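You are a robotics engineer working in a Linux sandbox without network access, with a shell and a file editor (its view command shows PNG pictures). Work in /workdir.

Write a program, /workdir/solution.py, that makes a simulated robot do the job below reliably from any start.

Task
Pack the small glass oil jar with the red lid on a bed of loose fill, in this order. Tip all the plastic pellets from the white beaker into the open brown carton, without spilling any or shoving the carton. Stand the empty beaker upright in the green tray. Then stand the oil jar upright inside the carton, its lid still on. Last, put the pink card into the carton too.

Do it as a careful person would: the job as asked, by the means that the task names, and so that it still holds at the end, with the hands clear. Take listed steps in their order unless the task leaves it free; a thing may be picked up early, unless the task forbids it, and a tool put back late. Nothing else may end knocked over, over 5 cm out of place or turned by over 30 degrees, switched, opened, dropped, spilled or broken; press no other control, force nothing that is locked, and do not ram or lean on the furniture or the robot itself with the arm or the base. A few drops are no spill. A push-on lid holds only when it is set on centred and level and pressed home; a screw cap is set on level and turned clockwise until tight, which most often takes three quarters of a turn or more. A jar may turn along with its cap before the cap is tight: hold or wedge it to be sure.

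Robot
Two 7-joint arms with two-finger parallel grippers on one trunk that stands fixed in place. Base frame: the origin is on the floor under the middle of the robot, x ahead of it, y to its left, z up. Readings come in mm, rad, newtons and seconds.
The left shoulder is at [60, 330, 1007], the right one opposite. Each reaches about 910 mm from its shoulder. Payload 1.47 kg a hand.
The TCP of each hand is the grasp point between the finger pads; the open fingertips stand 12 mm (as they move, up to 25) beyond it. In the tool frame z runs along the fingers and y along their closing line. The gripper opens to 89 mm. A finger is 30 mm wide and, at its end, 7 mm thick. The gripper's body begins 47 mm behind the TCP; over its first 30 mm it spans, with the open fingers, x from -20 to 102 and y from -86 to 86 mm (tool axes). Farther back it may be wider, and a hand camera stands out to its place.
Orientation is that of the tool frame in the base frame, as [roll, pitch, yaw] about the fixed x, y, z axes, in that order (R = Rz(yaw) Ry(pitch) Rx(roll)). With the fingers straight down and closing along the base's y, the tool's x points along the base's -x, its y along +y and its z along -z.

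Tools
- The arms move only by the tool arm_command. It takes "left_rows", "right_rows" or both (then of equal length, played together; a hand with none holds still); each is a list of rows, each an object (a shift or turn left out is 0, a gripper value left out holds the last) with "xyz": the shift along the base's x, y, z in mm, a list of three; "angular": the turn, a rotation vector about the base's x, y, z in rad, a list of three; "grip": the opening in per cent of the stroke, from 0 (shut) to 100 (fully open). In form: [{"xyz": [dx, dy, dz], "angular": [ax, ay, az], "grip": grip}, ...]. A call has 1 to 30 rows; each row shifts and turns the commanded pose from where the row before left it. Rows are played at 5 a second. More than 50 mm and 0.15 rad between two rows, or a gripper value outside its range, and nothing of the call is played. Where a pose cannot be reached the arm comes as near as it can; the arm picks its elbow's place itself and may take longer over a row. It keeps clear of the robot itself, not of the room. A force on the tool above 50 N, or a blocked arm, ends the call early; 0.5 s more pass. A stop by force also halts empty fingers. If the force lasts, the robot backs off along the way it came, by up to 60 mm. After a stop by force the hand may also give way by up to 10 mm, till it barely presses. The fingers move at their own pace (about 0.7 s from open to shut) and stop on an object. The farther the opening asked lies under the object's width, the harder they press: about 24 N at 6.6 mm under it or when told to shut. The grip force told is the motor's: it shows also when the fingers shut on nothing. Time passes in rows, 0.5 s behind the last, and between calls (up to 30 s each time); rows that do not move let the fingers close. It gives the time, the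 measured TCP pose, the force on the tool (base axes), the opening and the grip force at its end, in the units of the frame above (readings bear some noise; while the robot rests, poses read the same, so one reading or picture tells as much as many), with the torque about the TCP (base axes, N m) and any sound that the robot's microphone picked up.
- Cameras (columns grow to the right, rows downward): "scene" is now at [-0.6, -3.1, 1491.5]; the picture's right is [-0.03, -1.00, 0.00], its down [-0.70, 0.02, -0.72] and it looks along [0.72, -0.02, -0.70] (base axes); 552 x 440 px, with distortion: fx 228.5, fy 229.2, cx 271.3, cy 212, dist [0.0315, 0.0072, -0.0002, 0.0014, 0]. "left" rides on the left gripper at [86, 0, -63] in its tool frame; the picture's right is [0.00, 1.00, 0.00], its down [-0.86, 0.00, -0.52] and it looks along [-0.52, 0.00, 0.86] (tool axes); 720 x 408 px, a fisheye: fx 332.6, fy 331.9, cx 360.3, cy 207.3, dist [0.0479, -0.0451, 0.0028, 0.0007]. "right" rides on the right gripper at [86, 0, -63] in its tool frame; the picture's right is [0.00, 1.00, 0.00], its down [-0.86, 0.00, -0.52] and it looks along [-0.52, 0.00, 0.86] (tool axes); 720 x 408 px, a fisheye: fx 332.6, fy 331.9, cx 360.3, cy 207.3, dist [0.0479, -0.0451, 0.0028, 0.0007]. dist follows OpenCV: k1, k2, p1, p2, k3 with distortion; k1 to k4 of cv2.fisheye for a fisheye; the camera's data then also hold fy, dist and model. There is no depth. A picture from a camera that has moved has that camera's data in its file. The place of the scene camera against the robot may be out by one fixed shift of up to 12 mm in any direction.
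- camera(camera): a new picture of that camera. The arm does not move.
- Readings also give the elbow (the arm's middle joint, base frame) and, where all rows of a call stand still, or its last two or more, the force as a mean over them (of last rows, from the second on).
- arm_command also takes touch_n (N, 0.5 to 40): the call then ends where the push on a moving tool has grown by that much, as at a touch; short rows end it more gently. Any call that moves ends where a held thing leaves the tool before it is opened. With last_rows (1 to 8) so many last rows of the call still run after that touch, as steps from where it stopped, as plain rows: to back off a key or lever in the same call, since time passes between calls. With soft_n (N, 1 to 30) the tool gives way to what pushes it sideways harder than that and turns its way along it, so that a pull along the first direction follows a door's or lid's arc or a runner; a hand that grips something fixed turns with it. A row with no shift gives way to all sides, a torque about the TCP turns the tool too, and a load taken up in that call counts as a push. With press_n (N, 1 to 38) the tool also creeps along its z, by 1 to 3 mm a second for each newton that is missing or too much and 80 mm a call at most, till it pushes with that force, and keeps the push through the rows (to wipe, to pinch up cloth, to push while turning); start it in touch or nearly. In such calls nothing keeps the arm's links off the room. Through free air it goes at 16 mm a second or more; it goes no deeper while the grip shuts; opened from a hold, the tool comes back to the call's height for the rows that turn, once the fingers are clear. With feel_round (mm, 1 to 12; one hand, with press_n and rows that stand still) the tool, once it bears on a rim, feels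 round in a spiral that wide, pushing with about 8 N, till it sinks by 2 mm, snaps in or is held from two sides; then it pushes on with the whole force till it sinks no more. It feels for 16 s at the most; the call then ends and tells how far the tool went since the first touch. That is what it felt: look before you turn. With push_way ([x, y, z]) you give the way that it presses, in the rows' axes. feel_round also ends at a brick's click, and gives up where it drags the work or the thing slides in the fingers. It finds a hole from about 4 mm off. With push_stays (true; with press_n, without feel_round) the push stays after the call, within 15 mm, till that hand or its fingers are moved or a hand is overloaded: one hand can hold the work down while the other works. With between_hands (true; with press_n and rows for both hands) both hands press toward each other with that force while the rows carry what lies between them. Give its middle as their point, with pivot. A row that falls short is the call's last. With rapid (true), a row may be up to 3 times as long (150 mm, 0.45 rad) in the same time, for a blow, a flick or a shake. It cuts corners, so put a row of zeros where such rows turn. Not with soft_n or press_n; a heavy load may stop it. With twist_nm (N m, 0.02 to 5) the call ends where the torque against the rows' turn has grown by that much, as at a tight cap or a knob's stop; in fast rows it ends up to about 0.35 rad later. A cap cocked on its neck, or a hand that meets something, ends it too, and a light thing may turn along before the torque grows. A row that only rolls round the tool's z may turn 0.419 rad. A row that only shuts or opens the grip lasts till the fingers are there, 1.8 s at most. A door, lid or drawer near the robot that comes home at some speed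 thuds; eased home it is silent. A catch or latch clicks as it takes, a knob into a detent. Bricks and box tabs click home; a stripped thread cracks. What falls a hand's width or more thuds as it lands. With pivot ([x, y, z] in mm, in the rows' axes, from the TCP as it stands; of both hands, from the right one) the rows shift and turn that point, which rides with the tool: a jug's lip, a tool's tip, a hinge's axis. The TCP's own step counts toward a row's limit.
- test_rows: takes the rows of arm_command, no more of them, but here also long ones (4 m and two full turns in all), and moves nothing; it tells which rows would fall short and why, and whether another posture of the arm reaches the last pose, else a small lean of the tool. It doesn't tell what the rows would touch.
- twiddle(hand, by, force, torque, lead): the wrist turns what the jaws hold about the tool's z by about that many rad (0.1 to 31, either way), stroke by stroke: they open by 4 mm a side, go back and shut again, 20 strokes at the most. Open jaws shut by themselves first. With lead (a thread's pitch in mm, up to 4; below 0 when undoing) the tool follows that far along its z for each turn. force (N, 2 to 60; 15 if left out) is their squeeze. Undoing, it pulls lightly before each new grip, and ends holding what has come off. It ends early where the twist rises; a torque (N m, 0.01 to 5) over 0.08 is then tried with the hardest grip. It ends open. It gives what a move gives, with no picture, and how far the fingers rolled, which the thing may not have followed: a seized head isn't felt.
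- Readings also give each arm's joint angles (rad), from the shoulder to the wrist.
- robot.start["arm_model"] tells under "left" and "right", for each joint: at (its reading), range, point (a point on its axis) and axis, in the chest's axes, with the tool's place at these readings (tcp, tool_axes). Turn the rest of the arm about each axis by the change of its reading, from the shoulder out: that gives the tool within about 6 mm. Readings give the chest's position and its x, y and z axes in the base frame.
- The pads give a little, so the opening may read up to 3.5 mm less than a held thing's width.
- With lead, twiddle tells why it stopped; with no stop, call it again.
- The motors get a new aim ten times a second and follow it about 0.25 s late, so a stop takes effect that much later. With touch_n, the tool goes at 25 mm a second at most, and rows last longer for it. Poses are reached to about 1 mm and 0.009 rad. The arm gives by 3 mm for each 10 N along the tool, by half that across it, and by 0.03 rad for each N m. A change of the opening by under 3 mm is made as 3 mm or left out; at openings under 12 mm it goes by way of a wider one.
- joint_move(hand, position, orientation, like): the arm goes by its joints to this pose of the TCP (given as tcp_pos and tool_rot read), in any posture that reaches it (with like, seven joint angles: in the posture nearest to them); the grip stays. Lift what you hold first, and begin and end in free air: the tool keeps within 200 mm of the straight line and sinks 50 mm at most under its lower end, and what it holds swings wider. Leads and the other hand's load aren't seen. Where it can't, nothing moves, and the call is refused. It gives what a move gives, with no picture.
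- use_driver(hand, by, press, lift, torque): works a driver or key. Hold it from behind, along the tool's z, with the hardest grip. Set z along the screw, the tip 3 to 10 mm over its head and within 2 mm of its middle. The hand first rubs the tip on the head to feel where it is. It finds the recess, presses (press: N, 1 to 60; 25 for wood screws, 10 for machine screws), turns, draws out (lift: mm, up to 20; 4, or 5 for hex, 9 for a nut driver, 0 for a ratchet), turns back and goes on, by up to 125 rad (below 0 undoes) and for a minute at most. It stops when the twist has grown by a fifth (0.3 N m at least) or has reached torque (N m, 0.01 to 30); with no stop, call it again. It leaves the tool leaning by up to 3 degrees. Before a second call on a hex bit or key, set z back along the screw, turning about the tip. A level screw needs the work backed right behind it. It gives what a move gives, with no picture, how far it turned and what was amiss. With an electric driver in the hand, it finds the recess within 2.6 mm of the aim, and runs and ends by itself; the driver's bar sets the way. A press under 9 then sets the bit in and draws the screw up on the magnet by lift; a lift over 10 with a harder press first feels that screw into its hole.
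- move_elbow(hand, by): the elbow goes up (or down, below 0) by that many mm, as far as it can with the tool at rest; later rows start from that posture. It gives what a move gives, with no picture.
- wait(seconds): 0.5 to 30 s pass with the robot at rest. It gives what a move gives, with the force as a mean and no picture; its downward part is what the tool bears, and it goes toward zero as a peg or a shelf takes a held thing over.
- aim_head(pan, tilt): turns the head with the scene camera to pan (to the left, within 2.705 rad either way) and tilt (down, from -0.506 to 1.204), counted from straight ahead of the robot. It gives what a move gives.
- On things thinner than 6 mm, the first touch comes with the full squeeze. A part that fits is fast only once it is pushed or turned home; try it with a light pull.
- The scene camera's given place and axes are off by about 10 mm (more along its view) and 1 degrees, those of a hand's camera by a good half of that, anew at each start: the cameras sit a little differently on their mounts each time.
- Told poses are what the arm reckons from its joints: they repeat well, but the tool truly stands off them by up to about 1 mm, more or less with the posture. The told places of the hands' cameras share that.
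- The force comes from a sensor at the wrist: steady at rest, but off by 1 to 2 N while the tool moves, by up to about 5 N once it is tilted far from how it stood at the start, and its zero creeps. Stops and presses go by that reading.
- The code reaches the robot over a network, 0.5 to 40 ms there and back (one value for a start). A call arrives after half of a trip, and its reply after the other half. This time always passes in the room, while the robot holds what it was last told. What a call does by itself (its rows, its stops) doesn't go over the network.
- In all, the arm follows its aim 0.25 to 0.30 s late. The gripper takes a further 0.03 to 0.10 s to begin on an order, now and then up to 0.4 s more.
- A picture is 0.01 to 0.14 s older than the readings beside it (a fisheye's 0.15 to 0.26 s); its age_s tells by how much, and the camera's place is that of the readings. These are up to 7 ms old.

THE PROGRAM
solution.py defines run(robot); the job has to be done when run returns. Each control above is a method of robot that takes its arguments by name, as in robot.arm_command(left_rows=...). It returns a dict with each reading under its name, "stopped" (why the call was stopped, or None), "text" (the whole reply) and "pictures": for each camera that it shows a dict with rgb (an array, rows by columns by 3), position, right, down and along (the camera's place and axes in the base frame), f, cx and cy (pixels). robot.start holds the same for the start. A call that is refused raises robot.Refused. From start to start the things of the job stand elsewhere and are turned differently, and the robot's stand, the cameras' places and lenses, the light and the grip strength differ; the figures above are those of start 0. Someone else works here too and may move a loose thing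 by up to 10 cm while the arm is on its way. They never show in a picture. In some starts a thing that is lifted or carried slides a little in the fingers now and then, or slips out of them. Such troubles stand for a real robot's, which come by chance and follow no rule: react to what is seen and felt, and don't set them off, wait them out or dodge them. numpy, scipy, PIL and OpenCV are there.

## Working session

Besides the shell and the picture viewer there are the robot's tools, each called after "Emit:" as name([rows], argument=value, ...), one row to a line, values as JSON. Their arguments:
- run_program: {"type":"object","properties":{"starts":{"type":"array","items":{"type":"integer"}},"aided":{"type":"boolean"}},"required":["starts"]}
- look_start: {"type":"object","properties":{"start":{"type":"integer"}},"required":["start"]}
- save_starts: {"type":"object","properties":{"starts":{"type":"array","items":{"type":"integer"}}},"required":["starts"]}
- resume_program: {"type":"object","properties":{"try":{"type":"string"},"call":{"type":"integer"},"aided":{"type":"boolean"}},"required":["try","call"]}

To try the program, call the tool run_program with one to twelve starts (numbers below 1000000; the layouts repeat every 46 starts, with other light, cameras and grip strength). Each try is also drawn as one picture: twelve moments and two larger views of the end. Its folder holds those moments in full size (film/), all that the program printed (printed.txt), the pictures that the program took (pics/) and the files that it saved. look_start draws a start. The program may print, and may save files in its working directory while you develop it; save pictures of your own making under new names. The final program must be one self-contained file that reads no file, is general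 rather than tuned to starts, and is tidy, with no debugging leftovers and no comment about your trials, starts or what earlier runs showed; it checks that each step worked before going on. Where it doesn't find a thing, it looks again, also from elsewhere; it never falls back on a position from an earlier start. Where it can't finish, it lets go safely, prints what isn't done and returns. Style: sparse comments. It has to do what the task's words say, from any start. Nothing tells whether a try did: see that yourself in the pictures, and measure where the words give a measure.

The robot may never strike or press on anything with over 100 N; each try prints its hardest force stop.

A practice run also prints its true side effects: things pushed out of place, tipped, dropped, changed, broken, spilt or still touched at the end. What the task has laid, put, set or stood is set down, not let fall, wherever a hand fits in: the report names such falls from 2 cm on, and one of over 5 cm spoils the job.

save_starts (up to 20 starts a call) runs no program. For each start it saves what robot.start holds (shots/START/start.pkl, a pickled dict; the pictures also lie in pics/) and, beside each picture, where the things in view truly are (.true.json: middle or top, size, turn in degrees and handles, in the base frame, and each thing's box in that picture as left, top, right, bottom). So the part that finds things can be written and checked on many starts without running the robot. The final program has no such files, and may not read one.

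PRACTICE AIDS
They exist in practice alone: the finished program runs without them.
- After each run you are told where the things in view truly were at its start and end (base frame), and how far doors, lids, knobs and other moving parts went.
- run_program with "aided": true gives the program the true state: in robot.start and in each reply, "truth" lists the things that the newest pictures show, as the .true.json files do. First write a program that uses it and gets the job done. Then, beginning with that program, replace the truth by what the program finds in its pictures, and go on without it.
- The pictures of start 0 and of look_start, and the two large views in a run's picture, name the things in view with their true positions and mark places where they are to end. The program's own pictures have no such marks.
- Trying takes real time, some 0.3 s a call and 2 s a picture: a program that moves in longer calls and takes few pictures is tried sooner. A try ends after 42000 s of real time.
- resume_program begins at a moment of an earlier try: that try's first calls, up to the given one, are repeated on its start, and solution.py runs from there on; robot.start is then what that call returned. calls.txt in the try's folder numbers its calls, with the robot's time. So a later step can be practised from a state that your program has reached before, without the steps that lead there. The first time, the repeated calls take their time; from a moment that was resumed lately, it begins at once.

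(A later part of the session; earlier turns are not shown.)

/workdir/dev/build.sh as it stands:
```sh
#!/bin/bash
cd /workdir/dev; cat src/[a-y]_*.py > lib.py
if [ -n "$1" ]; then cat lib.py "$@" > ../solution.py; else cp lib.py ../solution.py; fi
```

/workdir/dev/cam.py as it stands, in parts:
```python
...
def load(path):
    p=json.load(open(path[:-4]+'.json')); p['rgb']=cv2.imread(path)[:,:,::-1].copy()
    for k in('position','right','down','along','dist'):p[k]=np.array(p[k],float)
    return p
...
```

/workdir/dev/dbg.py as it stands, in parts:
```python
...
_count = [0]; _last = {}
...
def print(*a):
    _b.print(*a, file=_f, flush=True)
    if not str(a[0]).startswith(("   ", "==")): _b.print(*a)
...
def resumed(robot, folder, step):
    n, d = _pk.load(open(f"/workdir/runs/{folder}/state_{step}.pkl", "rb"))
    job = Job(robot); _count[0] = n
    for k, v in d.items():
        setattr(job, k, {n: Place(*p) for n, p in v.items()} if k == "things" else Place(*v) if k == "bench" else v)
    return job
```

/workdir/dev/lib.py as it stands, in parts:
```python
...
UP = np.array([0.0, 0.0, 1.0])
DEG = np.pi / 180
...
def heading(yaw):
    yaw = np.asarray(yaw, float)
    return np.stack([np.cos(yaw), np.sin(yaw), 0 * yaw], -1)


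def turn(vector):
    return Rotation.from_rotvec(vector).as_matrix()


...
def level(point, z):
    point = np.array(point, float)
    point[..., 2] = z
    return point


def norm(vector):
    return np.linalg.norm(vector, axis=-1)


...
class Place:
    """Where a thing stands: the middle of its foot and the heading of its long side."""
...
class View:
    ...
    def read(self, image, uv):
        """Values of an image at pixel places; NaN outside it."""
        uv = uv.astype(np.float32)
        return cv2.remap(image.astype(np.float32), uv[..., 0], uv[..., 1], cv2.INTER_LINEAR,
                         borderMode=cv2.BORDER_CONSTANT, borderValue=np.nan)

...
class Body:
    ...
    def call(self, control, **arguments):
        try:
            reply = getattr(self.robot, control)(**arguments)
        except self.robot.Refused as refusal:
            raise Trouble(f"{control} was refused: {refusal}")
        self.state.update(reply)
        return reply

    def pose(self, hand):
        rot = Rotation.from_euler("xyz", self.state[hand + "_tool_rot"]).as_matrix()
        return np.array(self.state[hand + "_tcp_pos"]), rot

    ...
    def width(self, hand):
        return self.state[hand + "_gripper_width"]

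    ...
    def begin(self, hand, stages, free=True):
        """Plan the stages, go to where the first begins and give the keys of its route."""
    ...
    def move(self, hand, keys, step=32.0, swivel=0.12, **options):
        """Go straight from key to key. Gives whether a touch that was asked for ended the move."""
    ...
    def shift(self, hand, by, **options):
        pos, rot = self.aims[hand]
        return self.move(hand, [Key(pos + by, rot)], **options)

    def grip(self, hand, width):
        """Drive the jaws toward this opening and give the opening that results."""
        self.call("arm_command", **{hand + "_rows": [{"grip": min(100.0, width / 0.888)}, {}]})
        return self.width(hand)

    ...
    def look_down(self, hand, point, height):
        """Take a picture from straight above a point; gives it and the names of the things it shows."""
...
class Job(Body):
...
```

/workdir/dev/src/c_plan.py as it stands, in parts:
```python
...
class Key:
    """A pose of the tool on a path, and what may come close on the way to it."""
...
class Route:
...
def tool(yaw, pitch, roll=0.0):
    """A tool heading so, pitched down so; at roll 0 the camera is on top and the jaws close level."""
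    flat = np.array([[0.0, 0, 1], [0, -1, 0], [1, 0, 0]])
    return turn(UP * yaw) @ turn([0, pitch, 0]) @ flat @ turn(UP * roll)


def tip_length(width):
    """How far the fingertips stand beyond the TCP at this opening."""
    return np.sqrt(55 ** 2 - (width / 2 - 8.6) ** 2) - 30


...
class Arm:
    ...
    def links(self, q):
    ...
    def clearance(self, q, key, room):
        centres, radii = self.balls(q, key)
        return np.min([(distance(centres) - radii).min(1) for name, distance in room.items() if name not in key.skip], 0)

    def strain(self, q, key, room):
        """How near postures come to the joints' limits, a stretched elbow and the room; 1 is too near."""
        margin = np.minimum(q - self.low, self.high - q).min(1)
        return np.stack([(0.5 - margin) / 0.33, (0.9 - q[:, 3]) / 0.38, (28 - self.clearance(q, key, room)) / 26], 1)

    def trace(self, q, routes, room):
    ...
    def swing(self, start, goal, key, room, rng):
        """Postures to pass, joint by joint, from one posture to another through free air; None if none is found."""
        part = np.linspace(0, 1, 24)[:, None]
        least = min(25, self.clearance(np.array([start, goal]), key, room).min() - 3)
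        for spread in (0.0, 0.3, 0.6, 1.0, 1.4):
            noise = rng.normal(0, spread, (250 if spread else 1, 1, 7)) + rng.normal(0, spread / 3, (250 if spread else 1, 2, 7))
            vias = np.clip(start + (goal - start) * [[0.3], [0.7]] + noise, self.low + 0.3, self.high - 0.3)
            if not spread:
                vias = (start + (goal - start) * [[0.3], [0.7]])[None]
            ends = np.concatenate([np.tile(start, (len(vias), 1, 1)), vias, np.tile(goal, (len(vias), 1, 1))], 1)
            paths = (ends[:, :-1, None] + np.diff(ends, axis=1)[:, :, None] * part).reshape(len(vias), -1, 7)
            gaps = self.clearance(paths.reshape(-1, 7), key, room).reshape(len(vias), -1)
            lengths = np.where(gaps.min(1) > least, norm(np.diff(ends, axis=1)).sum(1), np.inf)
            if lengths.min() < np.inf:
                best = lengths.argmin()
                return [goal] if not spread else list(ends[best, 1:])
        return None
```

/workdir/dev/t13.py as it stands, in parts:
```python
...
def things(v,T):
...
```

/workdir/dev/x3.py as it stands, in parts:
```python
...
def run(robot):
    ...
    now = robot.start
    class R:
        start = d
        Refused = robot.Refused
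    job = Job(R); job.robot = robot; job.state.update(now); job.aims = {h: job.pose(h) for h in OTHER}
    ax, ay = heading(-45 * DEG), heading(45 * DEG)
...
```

```bash
cd /workdir/dev; python - <<'E'
s=open('src/c_plan.py').read()
s=s.replace('''    def strain(self, q, key, room):
        """How near postures come to the joints' limits, a stretched elbow and the room; 1 is too near."""
        margin = np.minimum(q - self.low, self.high - q).min(1)
        return np.stack([(0.5 - margin) / 0.33, (0.9 - q[:, 3]) / 0.38, (28 - self.clearance(q, key, room)) / 26], 1)
''','''    def elbow_rise(self, q):
        """The cosine of the elbow's swivel from its highest place; the arm keeps it above zero."""
        points = self.links(q)[2]
        reach = points[:, 5] - points[:, 1]
        normal, flat = np.cross(reach, points[:, 3] - points[:, 1]), np.cross(reach, UP)
        return (normal * flat).sum(1) / (norm(normal) * norm(flat) + 1e-9)

    def strain(self, q, key, room):
        """How near postures come to the joints' limits, a stretched or sunken elbow and the room; 1 is too near."""
        margin = np.minimum(q - self.low, self.high - q).min(1)
        elbow = np.maximum((0.9 - q[:, 3]) / 0.38, (0.6 - self.elbow_rise(q)) / 0.45)
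        return np.stack([(0.5 - margin) / 0.33, elbow, (28 - self.clearance(q, key, room)) / 26], 1)
''')
s=s.replace('''            gaps = self.clearance(paths.reshape(-1, 7), key, room).reshape(len(vias), -1)
            lengths = np.where(gaps.min(1) > least, norm(np.diff(ends, axis=1)).sum(1), np.inf)
''','''            gaps = self.clearance(paths.reshape(-1, 7), key, room).reshape(len(vias), -1)
            rises = self.elbow_rise(paths.reshape(-1, 7)).reshape(len(vias), -1)
            fit = (gaps.min(1) > least) & (rises.min(1) > min(0.25, rises[0, 0] - 0.05, rises[0, -1] - 0.05))
            lengths = np.where(fit, norm(np.diff(ends, axis=1)).sum(1), np.inf)
''')
open('src/c_plan.py','w').write(s)
E
cat > x6.py <<'E'

def run(robot):
    job = resumed(robot, "015_start4", "card"); H = "right"
    def truth():
        t = [x for x in job.state["truth"] if x["name"] == "lot card"][0]
        return np.r_[t["centre"][:2], t["yaw"]].astype(float)
    job.look_down(H, job.things["card"].pos, 320)
    inward = heading(45 * DEG); along = heading(-45 * DEG)
    sign = 1
    for W, F, pre in ((80, 5, 0), (80, 5, 3), (80, 10, 3), (88, 15, 3), (80, 2.5, 3), (34, 10, 3), (10, 6, 3)):
        job.grip(H, W)
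        a = truth(); card = Place(level([*a[:2], 0], 720), a[2] * DEG)
        routes = []
        for tw in (0, np.pi):
            rot = tool(card.yaw + np.pi / 2 + tw, np.pi / 2); p = card.pos + UP * (1.5 + tip_length(W))
            routes.append(Route([Key(p + UP * 60, rot, W), Key(p + UP * 8, rot, W, skip=("bench",)), Key(p + UP * 8, turn(UP * 0.7 * sign) @ rot, W, skip=("bench",))]))
        keys = job.begin(H, [routes]); job.move(H, keys[1:2])
        job.shift(H, -UP * 16, step=1.2, touch_n=3)
        z0 = job.pose(H)[0][2]; f0 = job.state["right_force"]
        if pre: job.call("arm_command", right_rows=[{}] * pre, press_n=F, push_way=[0, 0, -1]); job.aims[H] = job.pose(H)
        z1 = job.pose(H)[0][2]; f1 = job.state["right_force"]
        p, R = job.aims[H]
        job.move(H, [Key(p, turn(UP * 0.7 * sign) @ R)], step=5, swivel=0.06, press_n=F, push_way=[0, 0, -1])
        b = truth(); z2 = job.pose(H)[0][2]; f2 = job.state["right_force"]
        job.shift(H, -along * 40 * sign, step=5, press_n=F, push_way=[0, 0, -1])
        c = truth(); f3 = job.state["right_force"]
        print("   X", W, F, pre, "turn(40)", b - a, "shift(40)", c - b, round(norm((c - b)[:2])), "z", z0, z1, z2, job.pose(H)[0][2], "f", f0, f1, f2, f3, "w", job.width(H))
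        job.shift(H, UP * 60); sign = -sign
E
./build.sh dbg.py x6.py
```

```text
(no output)
```

Emit:
resume_program(try="015_start4", call=23, aided=true)

```text
start 4: the program crashed; ended at 35 s after 0 calls; force stops 0; side effects: none; picture: runs/017_start4/film.png
truly, at the start (base frame, mm): pellet beaker middle [639.0, 34.0, 785.0], turned 103.0 degrees; packing carton middle [475.0, 205.0, 780.0], turned -116.0 degrees; tray middle [854.0, -317.0, 737.0], turned 45.0 degrees; oil jar middle [631.0, 500.0, 782.0], turned 22.0 degrees; lot card middle [690.0, -150.0, 721.0], turned -147.0 degrees
truly, at the end (base frame, mm): pellet beaker middle [639.0, 34.0, 785.0], turned 103.0 degrees; packing carton middle [475.0, 205.0, 780.0], turned -116.0 degrees; tray middle [854.0, -317.0, 737.0], turned 45.0 degrees; oil jar middle [631.0, 500.0, 782.0], turned 22.0 degrees; lot card middle [690.0, -150.0, 721.0], turned -147.0 degrees; lid middle [631.0, 500.0, 849.0], turned 22.0 degrees
Traceback (most recent call last):
  File "solution.py", line 1344, in run
    job = resumed(robot, "015_start4", "card"); H = "right"
  File "solution.py", line 1338, in resumed
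    job = Job(robot); _count[0] = n
  File "solution.py", line 810, in __init__
    super().__init__(robot)
    ~~~~~~~~~~~~~~~~^^^^^^^
  File "solution.py", line 549, in __init__
    self.white = {hand: View(robot.start["pictures"][hand]).white for hand in OTHER}
                             ~~~~~~~~~~~~~~~~~~~~~~~^^^^^^
KeyError: 'right'
```

```bash
cd /workdir/dev; python - <<'E'
s=open('dbg.py').read()
s=s.replace('''    job = Job(robot); _count[0] = n
''','''    class R:
        start = dict(robot.start, pictures=_pk.load(open("/workdir/shots/0/start.pkl", "rb"))["pictures"])
    job = Job(R); job.robot = robot; _count[0] = n
''')
open('dbg.py','w').write(s)
E
./build.sh dbg.py x6.py
```

```text
(no output)
```

Emit:
resume_program(try="015_start4", call=23, aided=true)

```text
start 4: the program crashed; ended at 63 s after 16 calls; force stops 1, the hardest at 50 N; side effects: lot card is still touched; picture: runs/018_start4/film.png
truly, at the start (base frame, mm): pellet beaker middle [639.0, 34.0, 785.0], turned 103.0 degrees; packing carton middle [475.0, 205.0, 780.0], turned -116.0 degrees; tray middle [854.0, -317.0, 737.0], turned 45.0 degrees; oil jar middle [631.0, 500.0, 782.0], turned 22.0 degrees; lot card middle [690.0, -150.0, 721.0], turned -147.0 degrees
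truly, at the end (base frame, mm): pellet beaker middle [639.0, 34.0, 785.0], turned 103.0 degrees; packing carton middle [475.0, 205.0, 780.0], turned -116.0 degrees; tray middle [854.0, -317.0, 737.0], turned 45.0 degrees; oil jar middle [631.0, 500.0, 782.0], turned 22.0 degrees; lot card middle [668.0, -128.0, 721.0], turned -136.0 degrees; brass contact middle [792.0, 43.0, 727.0], turned -134.0 degrees; brass contact middle [742.0, 134.0, 727.0], turned -142.0 degrees; brass contact middle [827.0, 135.0, 727.0], turned -135.0 degrees; brass contact middle [1025.0, -114.0, 731.0], turned -63.0 degrees; brass contact middle [933.0, 156.0, 727.0], turned -149.0 degrees; brass contact middle [1072.0, -110.0, 731.0], turned -32.0 degrees; brass contact middle [1067.0, -81.0, 731.0], turned 143.0 degrees; brass contact middle [1079.0, -152.0, 731.0], turned -135.0 degrees; lid middle [631.0, 500.0, 849.0], turned 22.0 degrees; brass contact middle [1085.0, -34.0, 731.0], turned -137.0 degrees; mesh basket middle [1103.0, -99.0, 772.0], turned -35.0 degrees
Traceback (most recent call last):
  File "solution.py", line 1366, in run
    job.move(H, [Key(p, turn(UP * 0.7 * sign) @ R)], step=5, swivel=0.06, press_n=F, push_way=[0, 0, -1])
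    ~~~~~~~~^^^^^^^^^^^^^^^^^^^^^^^^^^^^^^^^^^^^^^^^^^^^^^^^^^^^^^^^^^^^^^^^^^^^^^^^^^^^^^^^^^^^^^^^^^^^^
  File "solution.py", line 655, in move
    raise Trouble(stopped)
<run_path>.Trouble: stopped in row 2 (right hand): the force on the tool passed its limit at 50 N (the readings are from after the stop); the commanded pose is now the measured one
```

```bash
cd /workdir/runs; grep -E "   X|JM" $(ls -d 0* | tail -1)/dbg.txt | cut -c1-260
```

```text
   X 80 5 0 turn(40) [ 3. -2. 11.] shift(40) [-25.  24.   0.] 35 z 738.2 738.2 737.4 737.4 f [0.0, 0.0, 0.4] [0.0, 0.0, 0.4] [0.2, 0.0, 5.1] [2.1, -1.7, 5.3] w 80.7
```

```bash
cd /workdir/runs; cut -c1-220 018_start4/dbg.txt; cat 018_start4/calls.txt | tail -20; grep -B12 -A3 "passed its limit" 014_start4/dbg.txt | head -30 | cut -c1-200; ls 018_start4/film
```

```text
   plan [14] (0.08, 'direct') (0.1s)
   look 26 t=41 from [ 693. -148. 1032.] tray [-1.7 -0.6] beaker [0.6 0. ] card [0.  0.9]
   grip 27 right 80.1 0.0 [0.1, -0.5, 1.1] [662.2, -142.7, 937.9]
   plan [2] (0.06, 'direct') (0.1s)
   stop 30 arm_command stopped in row 10 (right hand): TOUCH
   MOVED 31 arm_command card [ 3. -2.  0.] to [ 693. -152.  721.] tilt 0 yaw -136.0
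   MOVED 32 arm_command card [-25.  24.   0.] to [ 668. -128.  721.] tilt 0 yaw -136.0
   X 80 5 0 turn(40) [ 3. -2. 11.] shift(40) [-25.  24.   0.] 35 z 738.2 738.2 737.4 737.4 f [0.0, 0.0, 0.4] [0.0, 0.0, 0.4] [0.2, 0.0, 5.1] [2.1, -1.7, 5.3] w 80.7
   grip 34 right 80.1 0.0 [-0.1, 0.0, -0.3] [661.7, -121.3, 794.8]
   plan [2] (0.04, 'direct') (0.1s)
   stop 37 arm_command stopped in row 6 (right hand): TOUCH
   stop 39 arm_command stopped in row 2 (right hand): the force on the tool passed its limit at 50 N (the readings are from after the stop)
20 32.0 s camera
21 34.1 s joint_move
22 35.1 s wait
23 35.1 s camera
24 39.9 s arm_command
25 40.9 s wait
26 40.9 s camera
27 42.2 s arm_command
28 45.0 s arm_command
29 46.4 s arm_command
30 48.9 s arm_command
31 51.8 s arm_command
32 54.0 s arm_command
33 55.3 s arm_command
34 56.2 s arm_command
35 58.2 s arm_command
36 59.6 s arm_command
37 61.4 s arm_command
38 62.5 s arm_command
39 63.3 s arm_command
   look 186 t=312 from [ 611. -281.  947.] tray [-1.9 -2.1] beaker [0.5 0.5] card [ 0.1 -0.6]
   plan [14] (0.03, 'direct') (0.1s)
   look 189 t=317 from [ 664. -195. 1026.] card [ 0.2 -0.2]
   edge 0.46 -44.75 286.10787529981417
   card 546.8645925452225 32.81828874300866 49.08053331509414
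   grip 190 right 34.5 0.1 [0.5, -1.6, 0.6] [654.5, -155.3, 936.6]
   plan [2] (0.13, 'direct') (0.1s)
   plan [6] (0.24, 'direct') (0.3s)
   plan [6] (0.24, 'direct') (0.3s)
   look 194 t=324 from [ 667. -287.  832.] card [0.2 0.1]
   stop 196 arm_command stopped in row 6 (right hand): TOUCH
   MOVED 197 arm_command card [ 0. -4.  0.] to [ 636. -228.  721.] tilt 0 yaw 179.0
   stop 199 arm_command stopped in row 2 (right hand): the force on the tool passed its limit at 50 N (the readings are from after the stop)
pack_card: stopped in row 2 (right hand): the force on the tool passed its limit at 50 N (the readings are from after the stop); the commanded pose is now the measured one
   plan [3] (0.0, 'direct') (0.0s)
   look 205 t=339 from [ 613. -284.  950.] tray [-1.9 -1.8] beaker [1.  0.2] card [-0.1 -0.5]
   plan [14] (0.03, 'direct') (0.1s)
00_35s.png
01_41s.png
02_41s.png
03_46s.png
04_46s.png
05_52s.png
06_52s.png
07_58s.png
08_58s.png
09_63s.png
10_63s.png
11_63s.png
```

View /workdir/runs/018_start4/film.png

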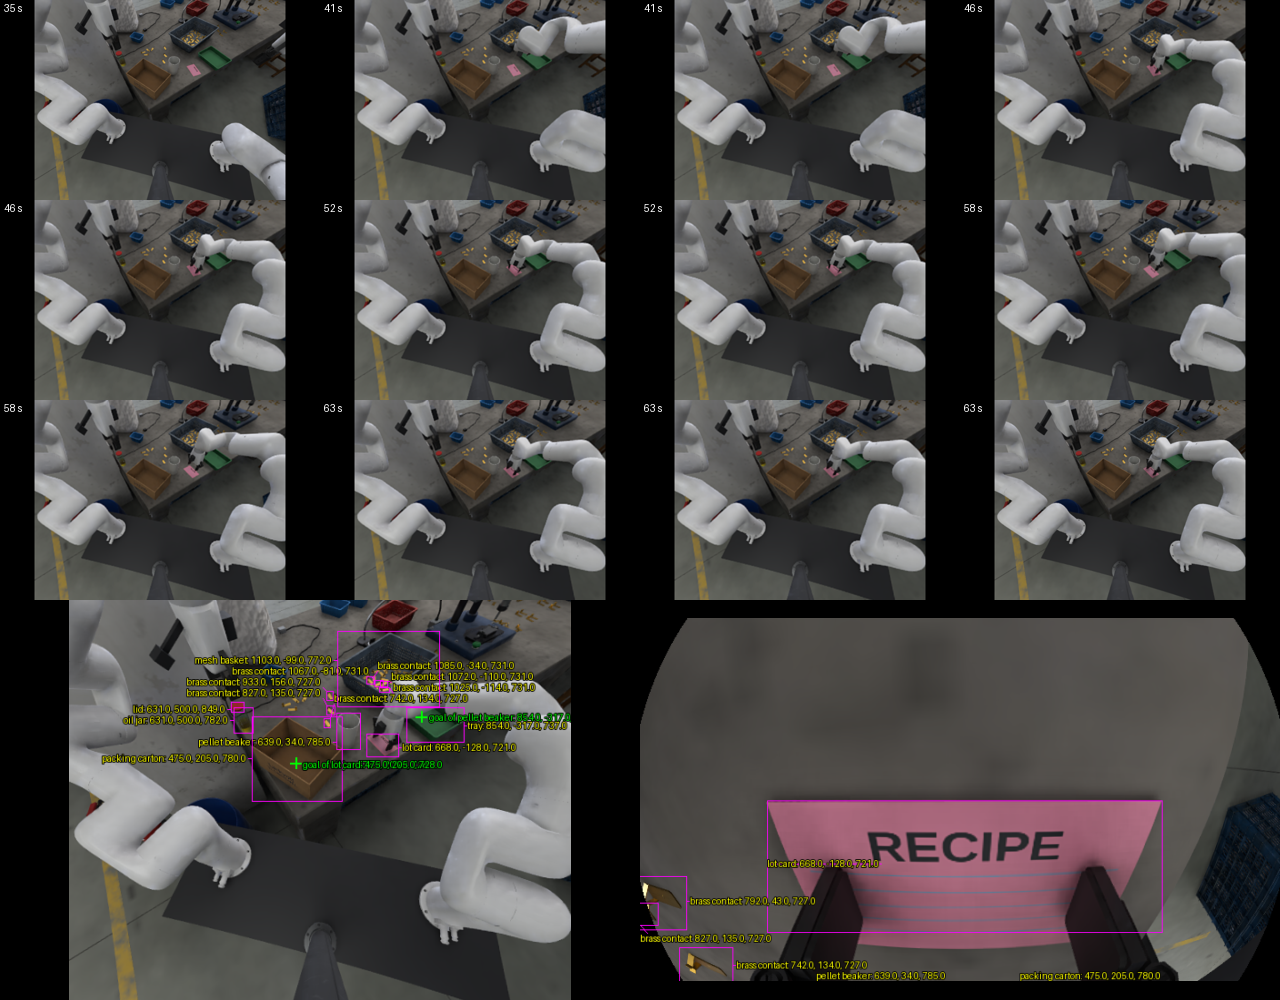

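```bash
cd /workdir/dev; cat > x6.py <<'E'

def run(robot):
    job = resumed(robot, "015_start4", "card"); H = "right"
    def truth():
        t = [x for x in job.state["truth"] if x["name"] == "lot card"][0]
        return np.r_[t["centre"][:2], t["yaw"]].astype(float)
    job.look_down(H, job.things["card"].pos, 320)
    inward = heading(45 * DEG); along = heading(-45 * DEG)
    sign = 1
    for W, D, sp in ((0, 1.5, 5), (0, 3, 5), (0, 3, 10), (20, 2, 5), (34, 2, 5), (34, 4, 5), (80, 2, 5), (80, 4, 5), (88, 6, 5)):
      try:
        job.grip(H, W)
        a = truth(); card = Place(level([*a[:2], 0], 720), a[2] * DEG)
        routes = []
        for tw in (0, np.pi):
            rot = tool(card.yaw + np.pi / 2 + tw, np.pi / 2); p = card.pos + UP * (1.5 + tip_length(W))
            routes.append(Route([Key(p + UP * 60, rot, W), Key(p + UP * 8, rot, W, skip=("bench",)), Key(p + UP * 8, turn(UP * 0.7 * sign) @ rot, W, skip=("bench",))]))
        keys = job.begin(H, [routes]); job.move(H, keys[1:2])
        job.shift(H, -UP * 16, step=1.2, touch_n=3)
        S = lambda: f"z{job.pose(H)[0][2] - tip_length(W) - 721.5:.1f} f{job.state['right_force']}"
        out = [S()]
        job.shift(H, -UP * D, step=1); out.append(S())
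        job.shift(H, -along * 50 * sign, step=sp); b = truth(); out.append(S())
        job.shift(H, along * 50 * sign, step=sp); c = truth(); out.append(S())
        d = c
        if W > 30:
            p, R = job.aims[H]
            job.move(H, [Key(p, turn(UP * 0.7 * sign) @ R)], step=5, swivel=0.06); d = truth(); out.append(S())
        print("   X", W, D, sp, "shift(50)", round(norm((b - a)[:2])), (b - a)[2], round(norm((c - b)[:2])), (c - b)[2], "turn(40)", d - c, *out)
        job.shift(H, UP * 60); sign = -sign
      except Trouble as e:
        print("   X", W, D, sp, e, *out, S()); job.shift(H, UP * 60)
E
./build.sh dbg.py x6.py
```

```text
(no output)
```

Emit:
resume_program(try="015_start4", call=23, aided=true)

```text
start 4: the program ran to its end; ended at 178 s after 78 calls; force stops 0; side effects: none; picture: runs/019_start4/film.png
truly, at the start (base frame, mm): pellet beaker middle [639.0, 34.0, 785.0], turned 103.0 degrees; packing carton middle [475.0, 205.0, 780.0], turned -116.0 degrees; tray middle [854.0, -317.0, 737.0], turned 45.0 degrees; oil jar middle [631.0, 500.0, 782.0], turned 22.0 degrees; lot card middle [690.0, -150.0, 721.0], turned -147.0 degrees
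truly, at the end (base frame, mm): pellet beaker middle [639.0, 34.0, 785.0], turned 103.0 degrees; packing carton middle [475.0, 205.0, 780.0], turned -116.0 degrees; tray middle [854.0, -317.0, 737.0], turned 45.0 degrees; oil jar middle [631.0, 500.0, 782.0], turned 22.0 degrees; lot card middle [685.0, -118.0, 721.0], turned -150.0 degrees; brass contact middle [792.0, 43.0, 727.0], turned -134.0 degrees; brass contact middle [742.0, 134.0, 727.0], turned -142.0 degrees; brass contact middle [827.0, 135.0, 727.0], turned -135.0 degrees; brass contact middle [1025.0, -114.0, 731.0], turned -63.0 degrees; brass contact middle [933.0, 156.0, 727.0], turned -149.0 degrees; brass contact middle [1072.0, -110.0, 731.0], turned -32.0 degrees; brass contact middle [1067.0, -81.0, 731.0], turned 143.0 degrees; brass contact middle [1079.0, -152.0, 731.0], turned -135.0 degrees; lid middle [631.0, 500.0, 849.0], turned 22.0 degrees; brass contact middle [1085.0, -34.0, 731.0], turned -137.0 degrees; mesh basket middle [1103.0, -99.0, 772.0], turned -35.0 degrees
```

```bash
cd /workdir/runs; grep -E "   X|JM" $(ls -d 0* | tail -1)/dbg.txt | cut -c1-300
```

```text
   X 0 1.5 5 shift(50) 43 0.0 41 0.0 turn(40) [0. 0. 0.] z0.8 f[0.1, 0.0, 0.0] z0.7 f[0.7, -0.1, 2.9] z0.9 f[0.4, -1.6, 4.2] z0.7 f[-1.3, 1.3, 4.2]
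   X 0 3 5 shift(50) 45 -1.0 43 0.0 turn(40) [0. 0. 0.] z0.6 f[-0.2, 0.1, 0.6] z0.6 f[-1.6, -0.7, 4.5] z0.7 f[-1.5, 1.0, 4.4] z0.7 f[0.2, -1.7, 5.1]
   X 0 3 10 shift(50) 42 0.0 35 0.0 turn(40) [0. 0. 0.] z0.7 f[0.0, 0.2, 0.5] z0.6 f[-2.0, -0.8, 5.0] z0.8 f[0.5, -2.1, 4.2] z0.6 f[-1.9, 2.1, 5.1]
   X 20 2 5 shift(50) 46 0.0 45 -1.0 turn(40) [0. 0. 0.] z0.9 f[-0.3, 0.1, 0.5] z0.8 f[-1.0, -0.4, 3.3] z1.0 f[-1.2, 0.9, 3.6] z0.9 f[0.6, -1.3, 3.8]
   X 34 2 5 shift(50) 45 -1.0 42 -1.0 turn(40) [ 3. -4.  3.] z1.1 f[-0.4, -0.1, 0.4] z1.1 f[0.4, 0.1, 2.3] z0.9 f[1.0, -0.8, 3.3] z1.1 f[-0.9, 1.1, 2.7] z0.9 f[-1.3, 0.8, 3.9]
   X 34 4 5 shift(50) 45 -1.0 43 0.0 turn(40) [ 1.  4. -1.] z1.0 f[-0.4, -0.1, 0.4] z0.8 f[-1.3, -0.9, 5.5] z0.9 f[-1.8, 1.8, 5.2] z0.7 f[1.4, -1.0, 4.5] z0.7 f[-1.8, -2.0, 5.5]
   X 80 2 5 shift(50) 42 0.0 40 0.0 turn(40) [ 1. -2. 14.] z1.0 f[-0.5, -0.3, 0.6] z0.8 f[-1.2, -0.7, 2.7] z0.7 f[0.9, -1.8, 4.1] z1.0 f[-1.4, 1.5, 4.8] z1.0 f[-0.2, 0.6, 4.0]
   X 80 4 5 shift(50) 45 0.0 42 0.0 turn(40) [ -1.   2. -14.] z1.4 f[-0.5, -0.1, 0.7] z0.9 f[-2.5, -0.8, 6.0] z0.8 f[-2.4, 1.6, 5.8] z0.9 f[1.4, -1.9, 5.2] z0.7 f[0.5, -0.1, 5.7]
   X 88 6 5 stopped in row 6 (right hand): the held thing left the tool; the commanded pose is now the measured one z1.2 f[-0.3, -0.1, 0.4] z0.6 f[-2.2, -0.9, 8.3] z1.0 f[0.4, 0.2, 1.5]
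```

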